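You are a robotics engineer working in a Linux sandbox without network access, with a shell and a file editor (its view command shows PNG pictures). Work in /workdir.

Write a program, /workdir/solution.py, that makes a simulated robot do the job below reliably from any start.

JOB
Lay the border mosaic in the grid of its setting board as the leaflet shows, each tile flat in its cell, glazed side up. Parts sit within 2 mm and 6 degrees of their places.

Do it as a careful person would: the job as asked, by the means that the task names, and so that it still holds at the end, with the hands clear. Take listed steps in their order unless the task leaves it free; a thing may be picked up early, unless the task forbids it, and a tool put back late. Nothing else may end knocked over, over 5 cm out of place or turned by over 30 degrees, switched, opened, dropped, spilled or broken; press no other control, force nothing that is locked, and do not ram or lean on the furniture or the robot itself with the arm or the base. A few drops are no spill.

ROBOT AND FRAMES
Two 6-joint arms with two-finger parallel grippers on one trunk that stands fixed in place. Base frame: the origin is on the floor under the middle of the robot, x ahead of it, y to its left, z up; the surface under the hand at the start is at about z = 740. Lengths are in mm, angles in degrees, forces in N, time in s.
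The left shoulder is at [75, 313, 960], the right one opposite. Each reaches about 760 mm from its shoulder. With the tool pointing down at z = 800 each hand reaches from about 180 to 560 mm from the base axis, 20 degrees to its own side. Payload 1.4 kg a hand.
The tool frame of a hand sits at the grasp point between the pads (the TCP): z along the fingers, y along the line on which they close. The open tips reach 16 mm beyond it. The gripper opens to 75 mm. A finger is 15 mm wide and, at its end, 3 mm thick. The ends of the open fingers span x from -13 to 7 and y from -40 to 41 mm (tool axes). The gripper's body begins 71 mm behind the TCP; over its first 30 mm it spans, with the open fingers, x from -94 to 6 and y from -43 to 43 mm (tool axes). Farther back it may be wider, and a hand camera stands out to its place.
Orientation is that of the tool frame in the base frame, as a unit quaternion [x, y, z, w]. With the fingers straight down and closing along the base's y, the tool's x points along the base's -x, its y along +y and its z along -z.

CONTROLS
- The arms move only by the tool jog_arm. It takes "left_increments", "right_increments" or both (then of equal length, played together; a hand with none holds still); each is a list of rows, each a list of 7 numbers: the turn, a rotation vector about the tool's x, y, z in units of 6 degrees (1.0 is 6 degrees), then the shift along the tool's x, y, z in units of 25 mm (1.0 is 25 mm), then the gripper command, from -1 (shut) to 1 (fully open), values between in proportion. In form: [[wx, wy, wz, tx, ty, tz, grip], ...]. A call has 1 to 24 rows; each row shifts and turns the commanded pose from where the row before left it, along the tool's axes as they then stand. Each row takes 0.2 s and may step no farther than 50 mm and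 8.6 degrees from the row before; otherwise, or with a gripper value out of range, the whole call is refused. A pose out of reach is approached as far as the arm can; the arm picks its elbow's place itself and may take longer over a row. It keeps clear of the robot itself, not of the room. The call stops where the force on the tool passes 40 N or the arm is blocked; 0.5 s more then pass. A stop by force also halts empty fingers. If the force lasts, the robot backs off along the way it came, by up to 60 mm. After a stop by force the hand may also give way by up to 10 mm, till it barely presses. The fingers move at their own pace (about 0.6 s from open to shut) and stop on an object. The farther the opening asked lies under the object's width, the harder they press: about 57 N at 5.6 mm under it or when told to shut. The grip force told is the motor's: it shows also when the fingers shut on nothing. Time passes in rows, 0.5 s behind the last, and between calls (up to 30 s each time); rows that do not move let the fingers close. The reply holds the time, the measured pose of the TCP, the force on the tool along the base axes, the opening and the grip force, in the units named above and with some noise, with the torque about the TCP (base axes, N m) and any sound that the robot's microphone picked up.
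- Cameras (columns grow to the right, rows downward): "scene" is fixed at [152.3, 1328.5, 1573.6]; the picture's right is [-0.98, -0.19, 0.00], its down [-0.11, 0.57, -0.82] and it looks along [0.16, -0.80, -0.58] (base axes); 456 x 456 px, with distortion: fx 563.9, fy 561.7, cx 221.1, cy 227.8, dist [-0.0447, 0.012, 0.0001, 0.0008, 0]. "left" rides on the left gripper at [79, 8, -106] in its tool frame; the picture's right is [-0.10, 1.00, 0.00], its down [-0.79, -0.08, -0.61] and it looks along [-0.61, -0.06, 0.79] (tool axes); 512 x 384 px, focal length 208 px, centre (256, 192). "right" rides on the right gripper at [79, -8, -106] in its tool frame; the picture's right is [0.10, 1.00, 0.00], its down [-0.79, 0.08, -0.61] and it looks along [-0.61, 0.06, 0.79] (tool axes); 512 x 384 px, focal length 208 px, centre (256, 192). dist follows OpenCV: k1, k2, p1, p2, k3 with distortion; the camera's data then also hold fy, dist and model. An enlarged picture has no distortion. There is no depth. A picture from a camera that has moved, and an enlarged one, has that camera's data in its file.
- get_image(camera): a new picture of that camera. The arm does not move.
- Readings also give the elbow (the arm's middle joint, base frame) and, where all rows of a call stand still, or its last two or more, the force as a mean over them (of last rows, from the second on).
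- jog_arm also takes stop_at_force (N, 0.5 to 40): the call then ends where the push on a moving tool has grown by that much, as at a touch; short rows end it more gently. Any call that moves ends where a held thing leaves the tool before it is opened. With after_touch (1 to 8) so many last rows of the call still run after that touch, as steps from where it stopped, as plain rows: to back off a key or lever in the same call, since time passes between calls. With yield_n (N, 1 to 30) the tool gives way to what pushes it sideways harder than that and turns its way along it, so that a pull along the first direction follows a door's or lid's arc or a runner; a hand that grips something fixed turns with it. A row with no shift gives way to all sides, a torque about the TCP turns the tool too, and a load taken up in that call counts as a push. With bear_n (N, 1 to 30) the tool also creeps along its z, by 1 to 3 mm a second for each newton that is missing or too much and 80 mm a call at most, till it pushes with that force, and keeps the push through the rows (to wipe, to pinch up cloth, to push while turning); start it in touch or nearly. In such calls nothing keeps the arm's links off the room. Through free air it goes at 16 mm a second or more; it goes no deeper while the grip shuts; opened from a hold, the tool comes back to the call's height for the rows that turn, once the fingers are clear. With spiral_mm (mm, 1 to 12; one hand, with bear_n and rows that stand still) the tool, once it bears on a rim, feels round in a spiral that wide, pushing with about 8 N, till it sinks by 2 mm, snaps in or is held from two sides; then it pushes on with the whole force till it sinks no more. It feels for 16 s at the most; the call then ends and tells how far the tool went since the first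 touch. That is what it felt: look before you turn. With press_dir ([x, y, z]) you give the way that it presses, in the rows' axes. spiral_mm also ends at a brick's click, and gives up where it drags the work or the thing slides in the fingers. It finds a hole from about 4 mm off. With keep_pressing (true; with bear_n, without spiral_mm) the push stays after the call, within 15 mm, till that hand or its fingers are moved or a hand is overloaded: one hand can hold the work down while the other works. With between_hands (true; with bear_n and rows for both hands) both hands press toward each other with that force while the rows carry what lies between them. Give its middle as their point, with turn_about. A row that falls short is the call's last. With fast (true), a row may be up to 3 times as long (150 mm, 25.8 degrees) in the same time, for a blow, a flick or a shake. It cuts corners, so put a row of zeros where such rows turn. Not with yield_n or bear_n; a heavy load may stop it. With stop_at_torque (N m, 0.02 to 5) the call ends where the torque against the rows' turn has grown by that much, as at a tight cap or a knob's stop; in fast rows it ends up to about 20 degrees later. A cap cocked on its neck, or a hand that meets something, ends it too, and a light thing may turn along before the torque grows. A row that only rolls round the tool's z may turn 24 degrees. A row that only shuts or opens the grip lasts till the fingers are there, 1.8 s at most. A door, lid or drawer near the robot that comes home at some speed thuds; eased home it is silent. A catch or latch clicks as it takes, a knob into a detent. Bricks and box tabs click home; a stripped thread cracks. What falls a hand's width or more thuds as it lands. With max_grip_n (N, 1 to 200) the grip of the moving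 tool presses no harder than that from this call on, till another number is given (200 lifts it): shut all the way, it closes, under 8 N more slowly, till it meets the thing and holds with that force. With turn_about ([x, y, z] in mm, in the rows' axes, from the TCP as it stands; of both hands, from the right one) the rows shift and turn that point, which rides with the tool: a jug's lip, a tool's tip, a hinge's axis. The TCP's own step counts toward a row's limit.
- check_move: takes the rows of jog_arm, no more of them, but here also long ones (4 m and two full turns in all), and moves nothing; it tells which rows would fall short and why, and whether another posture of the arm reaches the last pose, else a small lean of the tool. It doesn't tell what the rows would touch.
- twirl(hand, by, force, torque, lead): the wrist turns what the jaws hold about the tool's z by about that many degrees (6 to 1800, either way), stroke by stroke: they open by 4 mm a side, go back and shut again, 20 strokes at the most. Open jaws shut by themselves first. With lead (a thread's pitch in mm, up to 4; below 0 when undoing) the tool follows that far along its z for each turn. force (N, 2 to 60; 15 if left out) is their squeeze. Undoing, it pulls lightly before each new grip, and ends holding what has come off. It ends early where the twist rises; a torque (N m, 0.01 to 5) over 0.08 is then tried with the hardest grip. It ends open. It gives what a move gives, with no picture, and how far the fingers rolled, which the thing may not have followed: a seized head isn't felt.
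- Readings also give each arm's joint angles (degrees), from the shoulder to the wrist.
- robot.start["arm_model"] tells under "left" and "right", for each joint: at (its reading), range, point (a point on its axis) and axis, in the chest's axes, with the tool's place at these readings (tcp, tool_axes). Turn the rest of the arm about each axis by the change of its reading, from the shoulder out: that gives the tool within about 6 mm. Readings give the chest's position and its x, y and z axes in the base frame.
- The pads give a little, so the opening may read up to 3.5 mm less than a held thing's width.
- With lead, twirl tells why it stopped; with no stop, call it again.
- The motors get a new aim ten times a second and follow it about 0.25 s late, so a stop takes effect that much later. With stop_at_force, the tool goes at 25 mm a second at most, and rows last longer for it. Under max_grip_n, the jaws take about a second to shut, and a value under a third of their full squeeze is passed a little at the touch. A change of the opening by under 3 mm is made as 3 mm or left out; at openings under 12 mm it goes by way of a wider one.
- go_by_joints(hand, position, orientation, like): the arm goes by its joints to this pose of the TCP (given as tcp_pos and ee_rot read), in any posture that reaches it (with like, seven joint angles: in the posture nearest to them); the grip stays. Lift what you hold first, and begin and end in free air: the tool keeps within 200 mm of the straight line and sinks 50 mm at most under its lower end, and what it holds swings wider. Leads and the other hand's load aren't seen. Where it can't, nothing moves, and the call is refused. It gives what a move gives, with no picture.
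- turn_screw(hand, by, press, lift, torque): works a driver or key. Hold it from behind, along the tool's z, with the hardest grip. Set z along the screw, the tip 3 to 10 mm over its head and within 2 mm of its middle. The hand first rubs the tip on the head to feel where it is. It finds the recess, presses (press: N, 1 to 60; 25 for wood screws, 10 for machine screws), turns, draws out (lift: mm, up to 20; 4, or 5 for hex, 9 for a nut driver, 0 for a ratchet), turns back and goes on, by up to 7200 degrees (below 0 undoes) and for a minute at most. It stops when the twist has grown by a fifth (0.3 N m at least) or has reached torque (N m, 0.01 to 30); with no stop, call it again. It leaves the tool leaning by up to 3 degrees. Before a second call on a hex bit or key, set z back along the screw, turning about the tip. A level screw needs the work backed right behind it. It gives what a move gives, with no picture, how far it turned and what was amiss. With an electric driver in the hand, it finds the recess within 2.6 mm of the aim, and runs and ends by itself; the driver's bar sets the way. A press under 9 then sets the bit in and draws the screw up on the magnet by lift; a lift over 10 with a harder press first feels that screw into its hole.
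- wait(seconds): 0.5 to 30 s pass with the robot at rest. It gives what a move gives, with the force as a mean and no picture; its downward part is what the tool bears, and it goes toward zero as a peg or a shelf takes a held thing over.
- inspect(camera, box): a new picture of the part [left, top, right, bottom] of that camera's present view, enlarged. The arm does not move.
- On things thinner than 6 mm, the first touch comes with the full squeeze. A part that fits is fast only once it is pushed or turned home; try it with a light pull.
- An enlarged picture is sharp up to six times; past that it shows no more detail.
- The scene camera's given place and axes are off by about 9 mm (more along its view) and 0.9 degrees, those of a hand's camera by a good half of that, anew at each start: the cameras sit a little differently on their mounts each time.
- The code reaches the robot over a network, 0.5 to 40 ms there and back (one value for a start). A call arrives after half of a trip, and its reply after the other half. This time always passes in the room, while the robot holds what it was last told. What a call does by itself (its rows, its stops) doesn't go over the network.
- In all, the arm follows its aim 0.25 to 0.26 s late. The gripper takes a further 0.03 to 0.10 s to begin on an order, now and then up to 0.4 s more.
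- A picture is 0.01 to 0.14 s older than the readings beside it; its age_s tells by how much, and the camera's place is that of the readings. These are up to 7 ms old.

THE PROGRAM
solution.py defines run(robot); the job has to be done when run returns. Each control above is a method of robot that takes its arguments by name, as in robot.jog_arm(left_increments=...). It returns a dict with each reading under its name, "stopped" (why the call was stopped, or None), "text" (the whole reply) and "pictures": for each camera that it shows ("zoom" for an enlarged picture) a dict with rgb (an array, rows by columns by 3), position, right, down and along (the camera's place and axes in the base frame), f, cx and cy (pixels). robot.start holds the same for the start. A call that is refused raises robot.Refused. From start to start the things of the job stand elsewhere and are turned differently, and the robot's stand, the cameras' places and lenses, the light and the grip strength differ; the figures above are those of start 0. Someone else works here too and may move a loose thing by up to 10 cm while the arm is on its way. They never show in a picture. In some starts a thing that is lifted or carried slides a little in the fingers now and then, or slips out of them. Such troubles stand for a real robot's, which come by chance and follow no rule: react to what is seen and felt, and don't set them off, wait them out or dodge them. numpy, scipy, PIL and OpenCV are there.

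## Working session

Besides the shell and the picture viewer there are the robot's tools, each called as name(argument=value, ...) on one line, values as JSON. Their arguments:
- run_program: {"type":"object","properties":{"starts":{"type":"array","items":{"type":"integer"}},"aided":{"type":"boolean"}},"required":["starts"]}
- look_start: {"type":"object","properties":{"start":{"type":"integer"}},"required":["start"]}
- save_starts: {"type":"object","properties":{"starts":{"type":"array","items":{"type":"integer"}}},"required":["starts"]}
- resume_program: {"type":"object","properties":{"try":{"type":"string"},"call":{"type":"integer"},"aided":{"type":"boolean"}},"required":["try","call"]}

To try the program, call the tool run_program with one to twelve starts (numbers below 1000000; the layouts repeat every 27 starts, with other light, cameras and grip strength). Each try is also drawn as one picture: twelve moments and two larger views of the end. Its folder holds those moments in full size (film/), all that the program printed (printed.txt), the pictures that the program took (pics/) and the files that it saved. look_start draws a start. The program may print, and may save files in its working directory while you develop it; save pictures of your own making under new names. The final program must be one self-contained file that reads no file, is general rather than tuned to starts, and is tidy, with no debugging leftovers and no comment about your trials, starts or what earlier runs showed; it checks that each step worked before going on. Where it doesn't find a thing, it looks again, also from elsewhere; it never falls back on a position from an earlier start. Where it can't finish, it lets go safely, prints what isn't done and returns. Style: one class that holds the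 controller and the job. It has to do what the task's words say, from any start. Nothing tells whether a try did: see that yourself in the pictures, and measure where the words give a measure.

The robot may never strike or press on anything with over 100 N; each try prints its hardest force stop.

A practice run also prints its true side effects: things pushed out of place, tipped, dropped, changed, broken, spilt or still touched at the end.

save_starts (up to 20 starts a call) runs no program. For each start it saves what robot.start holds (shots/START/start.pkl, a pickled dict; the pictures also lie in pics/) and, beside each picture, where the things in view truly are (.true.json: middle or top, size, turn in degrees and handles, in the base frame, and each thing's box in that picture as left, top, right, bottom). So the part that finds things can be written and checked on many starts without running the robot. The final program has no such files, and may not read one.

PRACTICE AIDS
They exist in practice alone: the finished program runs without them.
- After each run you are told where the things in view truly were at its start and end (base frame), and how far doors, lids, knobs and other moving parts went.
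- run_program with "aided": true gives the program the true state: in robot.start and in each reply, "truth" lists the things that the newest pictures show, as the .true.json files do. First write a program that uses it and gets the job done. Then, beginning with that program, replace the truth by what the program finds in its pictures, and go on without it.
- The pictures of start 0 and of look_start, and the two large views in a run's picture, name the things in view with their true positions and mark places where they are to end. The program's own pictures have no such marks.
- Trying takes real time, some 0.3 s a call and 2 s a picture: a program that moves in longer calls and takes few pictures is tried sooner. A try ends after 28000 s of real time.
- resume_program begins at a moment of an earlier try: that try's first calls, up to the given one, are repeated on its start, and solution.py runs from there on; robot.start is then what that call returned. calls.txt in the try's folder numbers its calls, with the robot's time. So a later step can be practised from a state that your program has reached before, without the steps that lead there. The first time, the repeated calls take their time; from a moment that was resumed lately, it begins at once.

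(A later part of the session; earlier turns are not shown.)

```bash
cd /workdir && cat src/b_vision.py
```

```text
# ------------------------------------------------------------------------------------ fitting

def hidden_by(kind, tile, eye, points):
    """Which points lie behind or in a tile, seen from the point eye."""
    local = inv(tile)
    eye, rays = apply(local, eye), apply(local, points) - apply(local, eye)
    sides = outward(kind.outline)
    normals = np.r_[at_height(sides, 0), [[0, 0, 1], [0, 0, -1]]]
    limits = np.r_[(sides * kind.outline).sum(1), kind.height, 0]
    speed = rays @ normals.T + 1e-12
    when = (limits - normals @ eye) / speed
    enter, leave = np.where(speed < 0, when, 0).max(1), np.where(speed > 0, when, 1).min(1)
    return enter < np.minimum(leave, 1)


def across(view, seen, points, directions):
    """For points on lines of a thing: pixels, the lines' directions and normals, pixels per mm."""
    local = apply(seen, points)
    pixels = project(view, local)
    along = unit(project(view, apply(seen, points + 0.1 * directions)) - pixels)
    return pixels, along, along[:, ::-1] * [-1, 1], view.f / np.maximum(local[:, 2], 1)


def pixel_jacobian(view, seen, points, normals):
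    """How far the points' pixels go along the normals as the thing moves in its own frame."""
    local = apply(seen, points)
    pull = np.c_[normals, -(normals * local[:, :2]).sum(1) / local[:, 2]] * view.f / local[:, 2:] @ seen[:3, :3]
    return np.c_[pull, np.radians(np.cross(points, pull))]


def adjust(view, seen, points, normals, targets, noise, prior, spread):
    """Moves a thing's pose in the camera till its points lie on the lines found; also gives the misses in pixels."""
    stiffness = np.diag(1 / np.square(spread))
    for _ in range(4):
        miss = targets - (project(view, apply(seen, points)) * normals).sum(1)
        jacobian = pixel_jacobian(view, seen, points, normals)
        weight = 1 / noise ** 2 / (1 + (miss / noise) ** 2) ** 2
        pull = jacobian.T @ (miss * weight) + stiffness @ to_vector(inv(seen) @ prior)
        seen = seen @ from_vector(np.linalg.solve(jacobian.T @ (jacobian * weight[:, None]) + stiffness, pull))
    return seen, miss


def orange(view):
    return (view.rgb[..., 0] - view.rgb[..., 1]) / (view.rgb[..., 0] + 25) > 0.15


def rib_middles(profile, offsets):
    """In profiles across ribs: the offsets of their middles, and which profiles show one."""
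    redness = profile[0] - profile[1]
    floor = np.percentile(redness, 15, axis=1, keepdims=True)
    peak = redness.max(1, keepdims=True) - floor
    mass = np.clip((redness - floor) / (peak + 1e-3) - 0.25, 0, 0.4)
    return (mass * offsets).sum(1) / (mass.sum(1) + 1e-9), (peak[:, 0] > 15) & (mass[:, 0] + mass[:, -1] == 0)


def brinks(profile, offsets):
    """In profiles out of the faces of tiles: the offsets at which they darken most, and which profiles do so."""
    fall = -gaussian_filter1d(profile[1] + profile[2], 1.0, axis=1, order=1, mode="nearest")
    mass = np.maximum(fall - 0.7 * fall.max(1, keepdims=True), 0)
    mass *= abs(np.arange(fall.shape[1]) - fall.argmax(1)[:, None]) < 4
    return (mass * offsets).sum(1) / (mass.sum(1) + 1e-9), (fall.max(1) > 3) & (mass[:, 0] + mass[:, -1] == 0)


def fit_board(view, seen, spread, reaches, visible=slice(None), pivot=(0, 0, 0), rims=np.zeros((2, 0, 3))):
    """Refines the board's pose in the camera on its ribs and the rims of laid tiles, searching ever less far."""
    points, directions = RIB_POINTS[visible], RIB_DIRECTIONS[visible]
    sight = inv(seen)[:3, 3] - points
    steepness = sight[:, 2] / (abs(np.cross(directions, sight)[:, 2]) + 1e-6)
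    middle = np.maximum(RIB_HEIGHT / 2 - (RIB_WIDTH - RIB_CREST) / 4 * steepness, RIB_HEIGHT / 4)
    points, directions = np.r_[np.c_[points[:, :2], middle], rims[0]] - pivot, np.r_[directions, rims[1]]
    is_rib = np.arange(len(points)) < len(middle)
    prior = seen = seen @ shift(*pivot)
    for reach in reaches:
        pixels, along, normals, scale = across(view, seen, points, directions)
        offsets = np.linspace(-1, 1, 41) * ((reach + 1.0 + is_rib) * scale + 1.5)[:, None]
        line = pixels[:, None] + offsets[..., None] * normals[:, None]
        profile = [sum(sample(view.rgb[..., c], line + (k * scale[:, None] * along)[:, None])
                       for k in (-0.7, 0, 0.7)) / 3 for c in range(3)]
        places, good = np.where(is_rib, rib_middles(profile, offsets), brinks(profile, offsets))
        shown = in_picture(view, pixels, 6)
        good = shown & (good > 0)
        if good.sum() < 8:
            return None
        targets, noise = (pixels * normals).sum(1) + places, (0.25 * reach + 0.15 * ~is_rib) * scale + 0.1
        seen, miss = adjust(view, seen, points[good], normals[good], targets[good], noise[good], prior, spread)
    matched = (abs(miss) < 0.25 * scale[good] + 0.15).sum()
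    return Record(pose=seen @ shift(*-np.array(pivot)), matched=matched, share=matched / shown.sum())


def search_ribs(view, seen, reach):
    """The board's pose in the camera, from a guess that may be off by reach."""
    distance = cv2.distanceTransform((~orange(view)).astype(np.uint8), cv2.DIST_L2, 3)
    steps = np.arange(-reach, reach + 1, 2.0)
    moves = at_height(np.array(list(product(steps, steps))), 0)
    guesses = []
    for angle, z in product((-4, -2, 0, 2, 4), (-reach / 2, 0, reach / 2)):
        turned = seen @ turn("z", angle) @ shift(z=z)
        local = apply(turned, RIB_POINTS[::4] + moves[:, None])
        pixels = project(view, local)
        near = np.maximum(1 - sample(distance, pixels) * local[..., 2] / view.f / 3, 0)
        scores = (near * in_picture(view, pixels, 0)).sum(1)
        guesses.append((scores.max(), turned @ shift(*moves[scores.argmax()])))
    guesses.sort(key=lambda guess: -guess[0])
    fits = [fit_board(view, guess, [10, 10, 10, 3, 3, 3], (4, 4, 3, 3, 2, 1.5, 1, 1)) for _, guess in guesses[:3]]
    return max(filter(None, fits), key=lambda fit: fit.matched, default=None)


def grid_pixels(view):
    """The pixels of the largest orange thing in a picture."""
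    mask = orange(view)
    count, labels = cv2.connectedComponents(cv2.dilate(mask.astype(np.uint8), np.ones((5, 5))))
    rows, columns = np.nonzero(mask & (labels == np.bincount(labels[mask], minlength=count).argmax()))
    return np.c_[columns, rows] + 0.5


def find_grid(view, eye, z):
    """The board's pose in a camera that sees all four corners of the grid."""
    pixels = grid_pixels(view)
    if len(pixels) < 200:
        return None
    points = backproject(view, eye, pixels, z)[:, :2]
    _, size, angle = cv2.minAreaRect(points.astype(np.float32))
    lens = np.array([[view.f, 0, view.centre[0]], [0, view.f, view.centre[1]], [0, 0, 1]])
    fits = []
    for flip in (0, 180):
        local = points @ turn("z", angle + flip + 90 * (size[1] > size[0]))[:2, :2]
        corners = pixels[(local @ rectangle(2, 2).T).argmax(0)]
        model = at_height(rectangle(*GRID), RIB_HEIGHT / 2)
        _, rotation, position = cv2.solvePnP(model, corners, lens, None, flags=cv2.SOLVEPNP_SQPNP)
        fits.append(search_ribs(view, pose(cv2.Rodrigues(rotation)[0], position), 6))
    best = max(filter(None, fits), key=lambda fit: fit.matched, default=None)
    return best if best and best.matched > 0.7 * len(RIB_POINTS) else None


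def finger_apex(view, near, radius):
    """The pixel of the end of the dark finger that reaches up to within radius of the pixel near."""
    brightness = cv2.GaussianBlur(view.rgb.max(2), (0, 0), 0.8)
    height, width = brightness.shape
    left, right = np.clip([near[0] - radius, near[0] + radius], 0, width).astype(int)
    top, bottom = np.clip([near[1] - radius, near[1] + 2 * radius], 0, height).astype(int)
    patch = brightness[top:bottom, left:right]
    limit = (np.percentile(patch[-10:], 5) + np.median(patch[:len(patch) // 3])) / 2
    count, labels = cv2.connectedComponents((patch < limit).astype(np.uint8))
    finger = labels == 1 + np.bincount(labels[-1], minlength=count + 1)[1:].argmax()
    rows, columns = np.nonzero(finger)
    if len(rows) < 100 or rows.min() == 0:
        return None
    end = rows < rows.min() + 0.008 * view.f
    return np.array([left + columns[end].mean(), top + rows[end].mean()]) + 0.5


def tile_edges(kind, view, seen):
    """Middles, directions and half lengths of short pieces of the edges that a camera sees of a tile."""
    eye, rings, edges = inv(seen)[:3, 3], kind.rings, []
    rise = np.diff(rings, axis=0)
    facing = (unit(np.cross(np.roll(rings[1:], -1, 1) - rings[1:], rise)) * unit(eye - rings[1:])).sum(2)
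    for i, j in zip(range(4), (1, 2, 3, 0)):
        pixels, _, normals, _ = across(view, seen, rings[:, [i, j]].mean(1), unit(rings[:, j] - rings[:, i]))
        faces = np.r_[(rings[0, 0] - eye) @ rise[0, 0], facing[:, i], (eye - rings[-1, 0]) @ rise[0, 0]] > 0
        places = []
        for ring, place, shown in zip(rings, pixels @ normals[0], faces[:-1] | faces[1:]):
            if shown and all(abs(place - other) > 2.5 for other in places):
                places.append(place)
                edges.append((ring[i], ring[j]))
        if max(facing[0, i], facing[0, j]) > 0.1:
            edges.append((rings[0, j], rings[2, j]))
        if kind is LOZENGE:
            edges.append(tuple(at_height(kind.outline[[i, j]] * INLAY, kind.height)))
    return short_pieces(edges)


def short_pieces(edges):
    pieces = []
    for a, b in edges:
        count = int(np.ceil(norm(b - a) / 5))
        half = (norm(b - a) - 1) / count / 2
        pieces += [(*(a + unit(b - a) * (0.5 + (2 * k + 1) * half)), *unit(b - a), half) for k in range(count)]
    pieces = np.reshape(pieces, (-1, 7))
    return pieces[:, :3], pieces[:, 3:6], pieces[:, 6]


def edge_candidates(view, seen, points, directions, halves, reach):
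    """The strongest steps in colour across each piece of an edge: offsets in pixels and strengths."""
    _, _, normals, scale = across(view, seen, points, directions)
    spread = np.linspace(-0.85, 0.85, 7)[:, None, None] * halves[:, None] * directions
    offsets = np.arange(-1, 1, 0.5 / (reach * scale.max() + 3)) * (reach * scale.max() + 3)
    line = project(view, apply(seen, points + spread))[:, :, None] + offsets[:, None] * normals[:, None]
    profile = np.stack([sample(view.rgb[..., c], line).mean(0) for c in range(3)], -1)
    step = 2 * gaussian_filter1d(profile, 1.6, axis=1, order=1, mode="nearest")
    step = np.sqrt((step ** 2).mean(-1) + 4 * step.var(-1))
    before, middle, after = step[:, :-2], step[:, 1:-1], step[:, 2:]
    peaks = np.where((middle > before) & (middle >= after), middle, 0)
    places = offsets[1:-1] + 0.25 * (before - after) / np.minimum(before - 2 * middle + after, -1e-6)
    halo = peaks < 0.3 * maximum_filter1d(peaks, 15, axis=1)
    peaks = np.where(halo, 0, peaks)
    best = np.argsort(-peaks, axis=1)[:, :8]
    peaks = np.take_along_axis(peaks, best, 1)
    return np.take_along_axis(places, best, 1), peaks ** 2 / (peaks ** 2 + 9)


def edge_evidence(view, kind, tile, spread, neighbours, floor):
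    """For the edges of a tile in one view: how they move with its pose, and the steps in colour near them."""
    seen = inv(view.eye) @ tile
    points, directions, halves = tile_edges(kind, view, seen)
    pixels, places = project(view, apply(seen, points)), apply(tile, points)
    usable = in_picture(view, pixels, 8) & (sample(view.blocked, pixels) == 0) & (places[:, 2] > floor)
    for other, place in neighbours:
        usable &= ~hidden_by(other, place, view.eye[:3, 3], places)
    if not usable.any():
        return None
    points, directions, halves = points[usable], directions[usable], halves[usable]
    _, _, normals, scale = across(view, seen, points, directions)
    jacobian = pixel_jacobian(view, seen, points, normals)
    reach = 0.6 + 2.2 * (norm(jacobian @ spread.T, axis=1) / scale).max()
    return jacobian, scale, *edge_candidates(view, seen, points, directions, halves, reach)


def likely_errors(tile, frame, sizes):
    """Shifts along and turns about the axes of a frame, as rows in the tile's own frame."""
    return np.diag(sizes) @ np.kron(np.eye(2), frame[:3, :3].T @ tile[:3, :3])


def errors_in_view(view, tile, aside, depth, tilt):
    """How a tile's pose may be off when it stems from matching its outline in this view."""
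    ray = apply(inv(tile), view.eye[:3, 3])
    return np.r_[np.diag([aside, aside, 0.3, tilt, tilt, 2.5]), [[*(depth * ray / ray[2]), 0, 0, 0]]]


def fit_tile(views, kind, prior, spread, neighbours=(), floor=-np.inf):
    """A tile's pose from its edges above the floor in some views; the rows of spread are the prior's errors."""
    tile, random, stiffness = prior, np.random.default_rng(0), inv(spread.T @ spread)
    for share, starts in ((1.0, 200), (0.4, 60), (0.1, 10), (0.0, 1)):
        evidence = list(filter(None, (edge_evidence(view, kind, tile, share * spread, neighbours, floor)
                                      for view in views)))
        if sum(len(part[0]) for part in evidence) < 8:
            return Record(pose=prior, score=0)
        jacobian, scale, places, strength = map(np.concatenate, zip(*evidence))
        home = to_vector(inv(tile) @ prior)
        trials = random.normal(size=(starts, len(spread))) @ spread * share * np.linspace(0, 1.2, starts)[:, None]
        for blur in np.geomspace(0.14 + 0.5 * share, 0.12, 8):
            noise = np.hypot(blur * scale, 0.3)
            miss = places - (trials @ jacobian.T)[..., None]
            match = strength * np.exp(-0.5 * (miss / noise[:, None]) ** 2)
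            weight = match / (match.sum(2, keepdims=True) + 0.25) / noise[:, None] ** 2
            system = np.einsum("sn,ni,nj->sij", weight.sum(2), jacobian, jacobian, optimize=True) + stiffness
            pull = (weight * miss).sum(2) @ jacobian + (home - trials) @ stiffness
            trials = trials + np.linalg.solve(system, pull[..., None])[..., 0]
        support = match.max(2).sum(1)
        best = (support - 0.5 * ((trials - home) @ stiffness * (trials - home)).sum(1)).argmax()
        tile = tile @ from_vector(trials[best])
    return Record(pose=tile, score=support[best] / len(scale))


# ------------------------------------------------------------------------------------ colours

# For each surface, against the table round it: log(G/R), log(G/B), and the range of log(G).
SURFACES = {"table": (0, 0, -0.45, 0.4), "board": (-0.09, -0.10, -0.45, 0.05), "rib": (-0.6, 0.35, -1.0, 0.0),
            "white": (-0.08, -0.11, 0.15, 0.9), "yellow": (-0.18, 0.15, -0.1, 0.6), "blue": (0.07, -0.29, -0.3, 0.4),
            "grey": (-0.03, -0.145, -0.4, 0.1), "black": (-0.07, -0.13, -3.0, -0.55)}


def log_colours(rgb, blur):
    red, green, blue = np.log(cv2.GaussianBlur(rgb, (0, 0), blur) + 4).transpose(2, 0, 1)
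    return np.dstack([green - red, green - blue, green])


def table_colour(rgb, blocked):
    """The table's colour in a camera: a set step greener than the grey of the fingers."""
    colours = log_colours(rgb, 1.5)
    guess = np.median(colours[blocked > 0], axis=0) + [0.09, 0.10, 0]
    for _ in range(3):
        alike = (norm(colours[..., :2] - guess[:2], axis=2) < 0.04) & (blocked == 0)
        guess = np.median(colours[alike], axis=0) if alike.sum() > 2000 else guess
    return guess


def classify(view, table):
    """A mask for each kind of surface; the gripper's pixels are in none."""
    colours = log_colours(view.rgb, 0.7 * np.sqrt(view.f / 208)) - table.astype(np.float32)
    green = ((norm(colours[..., :2], axis=2) < 0.04) & (view.blocked == 0)).astype(np.float32)
    small = cv2.resize(np.dstack([green * colours[..., 2], green]), None, fx=0.125, fy=0.125,
                       interpolation=cv2.INTER_AREA)
    light, weight = cv2.resize(cv2.GaussianBlur(small, (0, 0), view.f / 80), green.shape[::-1]).transpose(2, 0, 1)
    light = colours[..., 2] - light / (weight + 0.01)
    misfit = [(colours[..., 0] - a) ** 2 + (colours[..., 1] - b) ** 2 + ((light - np.clip(light, low, high)) / 3) ** 2
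              for a, b, low, high in SURFACES.values()]
    nearest = np.argmin(misfit, axis=0)
    return {name: (nearest == i) & (view.blocked == 0) for i, name in enumerate(SURFACES)}


def silhouette(view, points):
    """The pixels that the hull of some points covers."""
    mask = np.zeros(view.rgb.shape[:2], np.uint8)
    local = apply(inv(view.eye), points)
    if (local[:, 2] > 10).sum() > 2:
        cv2.fillConvexPoly(mask, cv2.convexHull(np.int32(project(view, local[local[:, 2] > 10]))), 1)
    return mask > 0


def cover(view, kind, tile, margin):
    """The pixels that a tile with a margin covers."""
    return silhouette(view, apply(tile, prism(inset(kind.outline, -margin), 0, kind.height)))


def from_above(view, image, origin, size, step):
    """An image as seen from straight above, on a raster that starts at the frame origin."""
    lens = np.array([[view.f, 0, view.centre[0] - 0.5], [0, view.f, view.centre[1] - 0.5], [0, 0, 1]])
    warp = lens @ (inv(view.eye) @ origin)[:3, [0, 1, 3]] * [step, step, 1]
    flat = cv2.warpPerspective(image.astype(np.float32), warp, size, flags=cv2.INTER_LINEAR | cv2.WARP_INVERSE_MAP)
    return flat * (warp[2, 0] * np.arange(size[0]) + warp[2, 1] * np.arange(size[1])[:, None] + warp[2, 2] > 0)


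def match_tile(view, evidence, colour, kind, near, reach):
    """The flat pose within reach of the point near in which a tile best fits the evidence.

    That is 1 where a pixel shows a thing, -1 where it shows the ground, and 0 where it tells nothing.
    """
    step = 1.5
    half = int((kind.radius + 18) / step)
    middle = half + int(reach / step)
    origin, size = shift(*near) @ shift(-middle * step, -middle * step, kind.height), (2 * middle + 1,) * 2
    evidence, colour = (from_above(view, image, origin, size, step) for image in (evidence, colour))
    ray = near - view.eye[:3, 3]
    foot = ray[:2] * kind.height / ray[2] * 0.8

    def stamp(points):
        image = np.zeros((2 * half + 1,) * 2, np.uint8)
        hull = cv2.convexHull(np.int32((points / step + half) * 16))
        return cv2.fillConvexPoly(image, hull, 1, shift=4).astype(np.float32)

    best = Record(score=-2)
    for angle in np.arange(0, 360 / len(kind.turns), 150 / kind.radius):
        top = kind.outline @ turn("z", -angle)[:2, :2]
        face, whole = stamp(inset(top, 1.5 + (kind is PENCIL))), stamp(np.r_[top, top + foot])
        ring = cv2.dilate(whole, np.ones((7, 7))) - whole
        scores = cv2.matchTemplate(evidence, face / face.sum() - ring / ring.sum(), cv2.TM_CCORR) / 2
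        row, column = np.unravel_index(scores.argmax(), scores.shape)
        if scores.max() > best.score:
            place = apply(origin, [(column + half) * step, (row + half) * step, -kind.height])
            share = (colour[row:row + 2 * half + 1, column:column + 2 * half + 1] * face).sum() / face.sum()
            best = Record(kind=kind, score=scores.max(), pose=shift(*place) @ turn("z", angle), colour=share)
    return best


def overlap(first, second):
    """The area that two tiles share, seen from above."""
    outlines = [apply(tile.pose, tile.kind.foot)[:, :2].astype(np.float32) for tile in (first, second)]
    return cv2.intersectConvexConvex(*outlines)[0]


def find_tiles(view, masks, ignored, z):
    """The tiles that lie flat on the table at height z and show nearly whole in a picture."""
    things = ~masks["table"] & (view.blocked == 0) & ~ignored
    evidence = things.astype(np.float32) - masks["table"]
    count, labels = cv2.connectedComponents(things.astype(np.uint8))
    found = []
    for label in np.flatnonzero(np.bincount(labels.ravel(), minlength=count)[1:] > 20) + 1:
        rows, columns = np.nonzero(labels == label)
        points = backproject(view, view.eye, np.c_[columns, rows] + 0.5, z + 8)
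        middle = np.r_[points[:, :2].mean(0), z]
        distance, extent = norm(middle - view.eye[:3, 3]), norm(points - middle, axis=1).max()
        if distance > 1.9 * (view.eye[2, 3] - z) or not 15 < extent < 150:
            continue
        for kind in KINDS:
            if extent > 0.6 * kind.radius and masks[kind.colour][rows, columns].mean() > 0.1:
                tile = match_tile(view, evidence, masks[kind.colour], kind, middle, max(extent - kind.radius, 0) + 12)
                shown = share_in_view(view, tile)
                tile.range = distance * (1 if shown == 1 else 2)
                if tile.score > 0.72 and tile.colour > 0.25 and shown > 0.7:
                    found.append(tile)
    kept = []
    for tile in sorted(found, key=lambda tile: -tile.score - 0.3 * tile.colour):
        if all(overlap(tile, other) < 100 for other in kept):
            kept.append(tile)
    return kept


def share_in_view(view, tile):
    """How much of the rim of a tile a picture shows."""
    rim = at_height(round_about(inset(tile.kind.outline, -4), 4), 6)
    pixels = project(view, apply(inv(view.eye) @ tile.pose, rim))
    return (in_picture(view, pixels, 1) & (sample(view.blocked, pixels) == 0)).mean()
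```

```bash
cd /workdir && cat src/c_arm.py; cat dev/dbg.py; cat build.sh
```

```text
# ------------------------------------------------------------------------------------ the arm

DOWN = pose(np.diag([-1.0, 1.0, -1.0]))
FINGER_REACH, FULL_OPENING = 16.0, 75.0

# The plate under the shoulders, which overhangs the table.
TRUNK_FROM, TRUNK_TO = np.array([0, -430, 805]), np.array([165, 430, 862])
TRUNK_POINTS = np.array(list(product(*(np.linspace(*span) for span in zip(TRUNK_FROM, TRUNK_TO, (9, 44, 2))))))


def read_pose(reply, side):
    return pose(Rotation.from_quat(reply[side + "_ee_rot"]).as_matrix(), reply[side + "_tcp_pos"])


def camera_pose(picture):
    axes = np.array([picture["right"], picture["down"], picture["along"]]).T
    return pose(Rotation.from_matrix(axes).as_matrix(), picture["position"])


def make_arm(start, side):
    """An arm with its links, as complex numbers (radius, height) at pitch zero, and its state.

    Its joints here are: bearing, shoulder, elbow, wrist pitch, wrist yaw and roll.
    """
    model, used = start["arm_model"][side], [0, 1, 3, 4, 5, 6]
    at, limits = np.array(model["at"])[used], np.array(model["range"])[used]
    points = np.array(model["point"])[used] + start["chest position"]
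    axes = np.array(model["axis"])[used]
    tool = pose(Rotation.from_matrix(np.transpose(model["tool_axes"])).as_matrix(),
                np.add(model["tcp"], start["chest position"]))
    wrist = points[4] + axes[4] * ((points[5] - points[4]) @ axes[4])
    chain = apply(turn("z", -at[0] * axes[0, 2]), np.array([*points[1:4], wrist]) - points[0]) @ [1, 0, 1j]
    limits[0], limits[4] = np.sort(limits[0] * axes[0, 2]), limits[4] - 90
    read = read_pose(start, side)
    return Record(side=side, base=points[0], shoulder=chain[0], limits=limits, wrist=apply(inv(tool), wrist),
                  links=np.diff(chain) * np.exp(1j * np.radians(np.cumsum(at[1:4]))),
                  mount=inv(read) @ camera_pose(start["pictures"][side]), errors=np.zeros(12),
                  read=read, opening=FULL_OPENING, width=start[side + "_width"], load=None, swaying=False,
                  finger_marks=[])


def forward(arm, joints):
    pitch = np.cumsum(joints[1:4])
    wrist = arm.shoulder + (arm.links * np.exp(-1j * np.radians(pitch))).sum()
    return (shift(*arm.base) @ turn("z", joints[0]) @ shift(wrist.real, 0, wrist.imag) @ turn("y", pitch[2] - 180)
            @ turn("x", joints[4]) @ turn("z", joints[5]) @ DOWN @ shift(*-arm.wrist))


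def inverse(arm, tool):
    """The joints for a pose of the tool; the elbow is straight where the pose is too far."""
    offset = apply(tool, arm.wrist) - arm.base
    bearing = heading(offset)
    r = turn("z", -bearing) @ tool @ DOWN
    pitch = 180 + np.degrees(np.arctan2(r[0, 2], r[2, 2]))
    yaw, roll = np.degrees([np.arcsin(np.clip(-r[1, 2], -1, 1)), np.arctan2(r[1, 0], r[1, 1])])
    upper, fore, hand = arm.links
    span = norm(offset[:2]) + 1j * offset[2] - arm.shoulder - hand * np.exp(-1j * np.radians(pitch))
    bend = np.arccos(np.clip((abs(span) ** 2 - abs(upper) ** 2 - abs(fore) ** 2) / (2 * abs(upper * fore)), -1, 1))
    elbow = bend + np.angle(fore / upper)
    shoulder, elbow = np.degrees([np.angle((upper + fore * np.exp(-1j * elbow)) / span), elbow])
    return np.array([bearing, shoulder, elbow, pitch - shoulder - elbow, yaw, roll])


def true_tool(arm, read=None):
    """Where the tool truly is when the motors read this pose."""
    return forward(arm, inverse(arm, arm.read if read is None else read) + arm.errors[:6])


def true_mount(arm):
    return arm.mount @ from_vector(arm.errors[6:])


def motor_joints(arm, tool):
    return inverse(arm, tool) - arm.errors[:6]


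def joint_room(arm, tool):
    """How far the joint nearest to its limit is from it; the arm is never quite stretched."""
    joints = motor_joints(arm, tool)
    return min((joints - arm.limits[:, 0]).min(), (arm.limits[:, 1] - joints).min(), joints[2] - 30)


def steps_through(arm, goals, stride, swing):
    """Steps in the tool's frame that take it through these poses, on arcs round the arm's foot."""
    def polar(tool):
        offset = tool[:3, 3] - arm.base
        return np.array([norm(offset[:2]), heading(offset), offset[2]])

    steps, start = [], arm.read
    for goal in goals:
        goal = forward(arm, motor_joints(arm, goal))
        joints, places = [inverse(arm, start), inverse(arm, goal)], [polar(start), polar(goal)]
        count, excess = 0, 2
        while excess > 1:
            count = max(count + 1, int(count * excess))
            path = [pose(forward(arm, q)[:3, :3], arm.base + apply(turn("z", bearing), [r, 0, z]))
                    for q, (r, bearing, z) in zip(np.linspace(*joints, count + 1), np.linspace(*places, count + 1))]
            leg = [inv(a) @ b for a, b in zip(path, path[1:])]
            excess = max(max(norm(v[:3]) / stride, norm(v[3:]) / swing) for v in map(to_vector, leg))
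        steps += leg
        start = goal
    return steps


def rows_for(arm, steps):
    """Steps of the tool as the robot's controls take them."""
    grip = float(np.clip(2 * arm.opening / FULL_OPENING - 1, -1, 1))
    return {arm.side + "_increments": [[*(v[3:] / 6).tolist(), *(v[:3] / 25).tolist(), grip]
                                       for v in map(to_vector, steps)]}


def hand_pose(tip, yaw, lean=0):
    """The tool with the middle of its fingertips at tip, leaning the way its camera looks."""
    return shift(*tip) @ turn("z", yaw) @ turn("y", -lean) @ DOWN @ shift(z=-FINGER_REACH)


def tip_of(tool):
    return apply(tool, [0, 0, FINGER_REACH])


# A finger in slices: z, x from and to, and its thickness, in the tool's frame.
FINGER = np.array([[16, -6, 5, 3], [13, -9.5, 6, 3.5], [-4, -26, 6.5, 7.5], [-30, -50, 7, 19], [-55, -75, 7, 35]])


def finger_corners(opening, side):
    return np.array([[(x, side * (opening / 2 + y), z) for x, y in ((a, 0), (b, 0), (b, thick), (a, thick))]
                     for z, a, b, thick in FINGER])


def gripper_mask(view, margin):
    """The pixels that the hand's own gripper covers."""
    body = np.array(list(product((-94, 12), (-60, 60), (-53, -85))))
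    fingers = [finger_corners(view.width, side) for side in (-1, 1)]
    mask = np.zeros(view.rgb.shape[:2], np.uint8)
    for part in [body] + [finger[i:i + 2].reshape(-1, 3) for finger in fingers for i in range(len(FINGER) - 1)]:
        grown = (part[:, None] + margin * np.r_[np.eye(3), -np.eye(3)]).reshape(-1, 3)
        cv2.fillConvexPoly(mask, cv2.convexHull(np.int32(project(view, apply(inv(true_mount(view.arm)), grown)))), 1)
    return mask


def gripper_points(opening):
    """Points all over the fingers, the gripper's body, the wrist, the camera and its line of sight."""
    heights = np.array([16, 13, 10, 7, 4, 0, -6, -14, -30, -55])
    slices = np.array([np.interp(-heights, -FINGER[:, 0], column) for column in FINGER.T]).T
    fingers = [(x, side * (opening / 2 + y), z) for z, a, b, thick in slices
               for x, side, y in product(np.linspace(a, b, 5), (-1, 1), (0, thick))]
    return np.array([*fingers, *product((-94, -44, 6), (-45, 0, 45), (-71, -101)),
                     *product((-125, 0), (-45, 45), (-150, -260)), *product((65, 105), (-25, 25), (-95, -135)),
                     *np.linspace((66, 0, -86), (26, 0, -25), 4)])


def make_grasps(kind):
    """The ways to hold a tile between two parallel sides, the best ones first."""
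    grasps = []
    for i, normal in enumerate(outward(kind.outline)):
        near, far = (np.roll(kind.outline, -k, 0)[:2] for k in (i, i + 2))
        depths, along = kind.rings[..., :2] @ normal, normal[::-1] * [1, -1]
        width = np.ptp(depths)
        if min((abs(depths - end) < 0.1).sum() for end in (depths.min(), depths.max())) < 4 or width > 65:
            continue
        middle = np.median(np.r_[near, far] @ along) * along + (depths.max() - width / 2) * normal
        slides = (0, 20, -20, 40, -40) if kind.upright is PENCIL else (0,)
        if abs(middle @ along) > 1:
            slides = np.sign(middle @ along) * np.array([0, 3, 6])
        opening = min(width + 16, FULL_OPENING)
        hand = dict(width=width, opening=opening, opened=np.r_[gripper_points(opening), gripper_points(width + 4)],
                    loosened=np.r_[gripper_points(width + 6), gripper_points(width - 1)])
        heights = (3.5, 6.5 if kind is kind.upright else kind.height - 5.5)
        for height, lean, slide in product(heights, (0, 10, -10, 20, -20, 30, -30, 40, -40), slides):
            if slide and height > 4 and kind.upright is not PENCIL:
                continue
            tool = hand_pose([*middle + slide * along, 0], heading(along), lean) @ shift(1.5 - lean / 10)
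            tool = shift(z=height - apply(tool, finger_corners(width, 1)[0])[:, 2].min()) @ tool
            cost = height + abs(lean) / 5 + abs(slide) / 10
            grasps.append(Record(pose=tool, lean=lean, height=height, cost=cost, **hand))
    return sorted(grasps, key=lambda grasp: grasp.cost)


GRASPS = {shape.name: make_grasps(shape) for kind in KINDS for shape in kind.shapes}


def outside(outline, frame, points):
    """How far points lie outside an outline that is given in a frame, seen from above."""
    sides = outward(outline)
    return (apply(inv(level(frame, 0)), points)[..., :2] @ sides.T - (sides * outline).sum(1)).max(-1)


def overhang(kind, tile):
    """How far a tile, whose pose is given in its cell's frame, is beyond its place at the worst side."""
    moved = apply(tile, kind.rings[0])[:, :2] - kind.outline
    sides = outward(kind.outline)
    return max((moved * sides).sum(1).max(), (np.roll(moved, -1, 0) * sides).sum(1).max())


import pickle, time, builtins
np.set_printoptions(precision=2,suppress=True,linewidth=200)
NOTES=[];TRUTH={}
class Spy:
    def __init__(s,r): s.r=r;s.start=r.start;s.Refused=r.Refused;s.n=0;s.t=0;s.last=None;s.truth=r.start.get('truth')
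    def __getattr__(s,name):
        def f(**k):
            s.n+=1;r=getattr(s.r,name)(**k);s.t=r.get('time_s',s.t);s.last=r
            if r.get('truth'): s.truth=r['truth']
            if r.get('stopped') or 'short by' in r.get('text','') or 'sound' in r.get('text','').lower(): log('  !',name,r.get('stopped'),r['text'][-250:].replace('\n',' | '))
            NOTES.append(dict(tag='call',n=s.n,name=name,args=k,reply={a:b for a,b in r.items() if a!='pictures'}))
            return r
        return f
SPY=None;LINES=[]
def log(*a):
    LINES.append(f'{SPY.n:4d} {SPY.t:6.1f} '+' '.join(f'{x:.2f}' if isinstance(x,float) else str(x) for x in a))
def _pack(b):
    if isinstance(b,Record) and hasattr(b,'rgb'): return dict(n=b.n,side=b.arm.side,f=b.f,centre=b.centre,read=b.read,width=b.width,errors=b.arm.errors.copy(),eye=b.eye)
    if isinstance(b,Record) and hasattr(b,'rings'): return b.name
    if isinstance(b,list): return [_pack(x) for x in b]
    return b
def note(tag,**k): NOTES.append(dict(tag=tag,n=SPY.n,**{a:_pack(b) for a,b in k.items()}))
_snap=MosaicSetter.snap
def snap(self,*a,**k):
    v=_snap(self,*a,**k);v.n=SPY.n;return v
MosaicSetter.snap=snap
def run(robot):
    global SPY
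    SPY=Spy(robot);t=time.time();c=time.process_time()
    try: main(SPY)
    except Exception:
        import traceback;log(traceback.format_exc());print(traceback.format_exc()[-600:])
    finally:
        st={a:b for a,b in robot.start.items() if a!='pictures'};st['pictures']={a:{k:v for k,v in b.items() if k!='rgb'} for a,b in robot.start['pictures'].items()}
        pickle.dump(dict(start=st,notes=NOTES),open('notes.pkl','wb'));open('log.txt','w').write('\n'.join(LINES)+'\n')
        print('calls',SPY.n,'sim',SPY.t,'real',round(time.time()-t),'cpu',round(time.process_time()-c))
def STATE(m): return dict(board=m.board.copy(),map=m.map,relief=m.relief.astype(np.float16),cells=[c.tile for c in m.cells],tiles=[(t.kind.name,t.pose) for t in m.tiles],colours=[getattr(a,'table_colour',None) for a in m.arms])
_advance=MosaicSetter.advance
def advance(self,kind):
    try: _advance(self,kind)
    except (Trouble,self.robot.Refused) as e:
        log('TROUBLE',type(e).__name__,e);raise
    finally: open('log.txt','w').write('\n'.join(LINES)+'\n')
MosaicSetter.advance=advance
def truth_near(p):
    if not SPY.truth: return None
    T=SPY.truth['things'] if isinstance(SPY.truth,dict) else SPY.truth
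    t=min(T,key=lambda t:norm(np.array(t['centre'][:2])-p[:2]));return (t['name'],t['centre'],t['yaw'],t['tilt'],t['foot_top_z'])
_take_in=MosaicSetter.take_in
def take_in(self,tile):
    log('   truth',truth_near(tile.pose[:3,3]));_take_in(self,tile)
MosaicSetter.take_in=take_in
def full(robot):
    m=MosaicSetter(robot)
    try: m.run()
    finally:
        txt='\n'.join(LINES)
        print({k:txt.count(k) for k in ('TILE','FERRY','DRAG','RELEASE','SEAT','TROUBLE','slipped','SEARCH','DOUBT')})
def is_start(robot,x,y): return norm(np.array(robot.start['left_tcp_pos'][:2])-[x,y])<2
def quick(robot):
    m=MosaicSetter(robot);m.find_board()
    away = heading(m.board[:, 1] * np.sign(m.board[:2, 1] @ (m.board[:2, 3] - m.layer.base[:2])))
    m.map = shift(*m.board[:2, 3], m.table_z) @ turn("z", away) @ shift(*[-MAP_SIZE * MAP_STEP / 2] * 2)
    m.learn_arm(m.layer,8);m.survey(lambda:False);return m
#!/bin/bash
cd /workdir; cat src/[a-y]_*.py dev/dbg.py "$@" > solution.py; python3 -m pyflakes solution.py 2>/dev/null; python3 -c "import solution"
```

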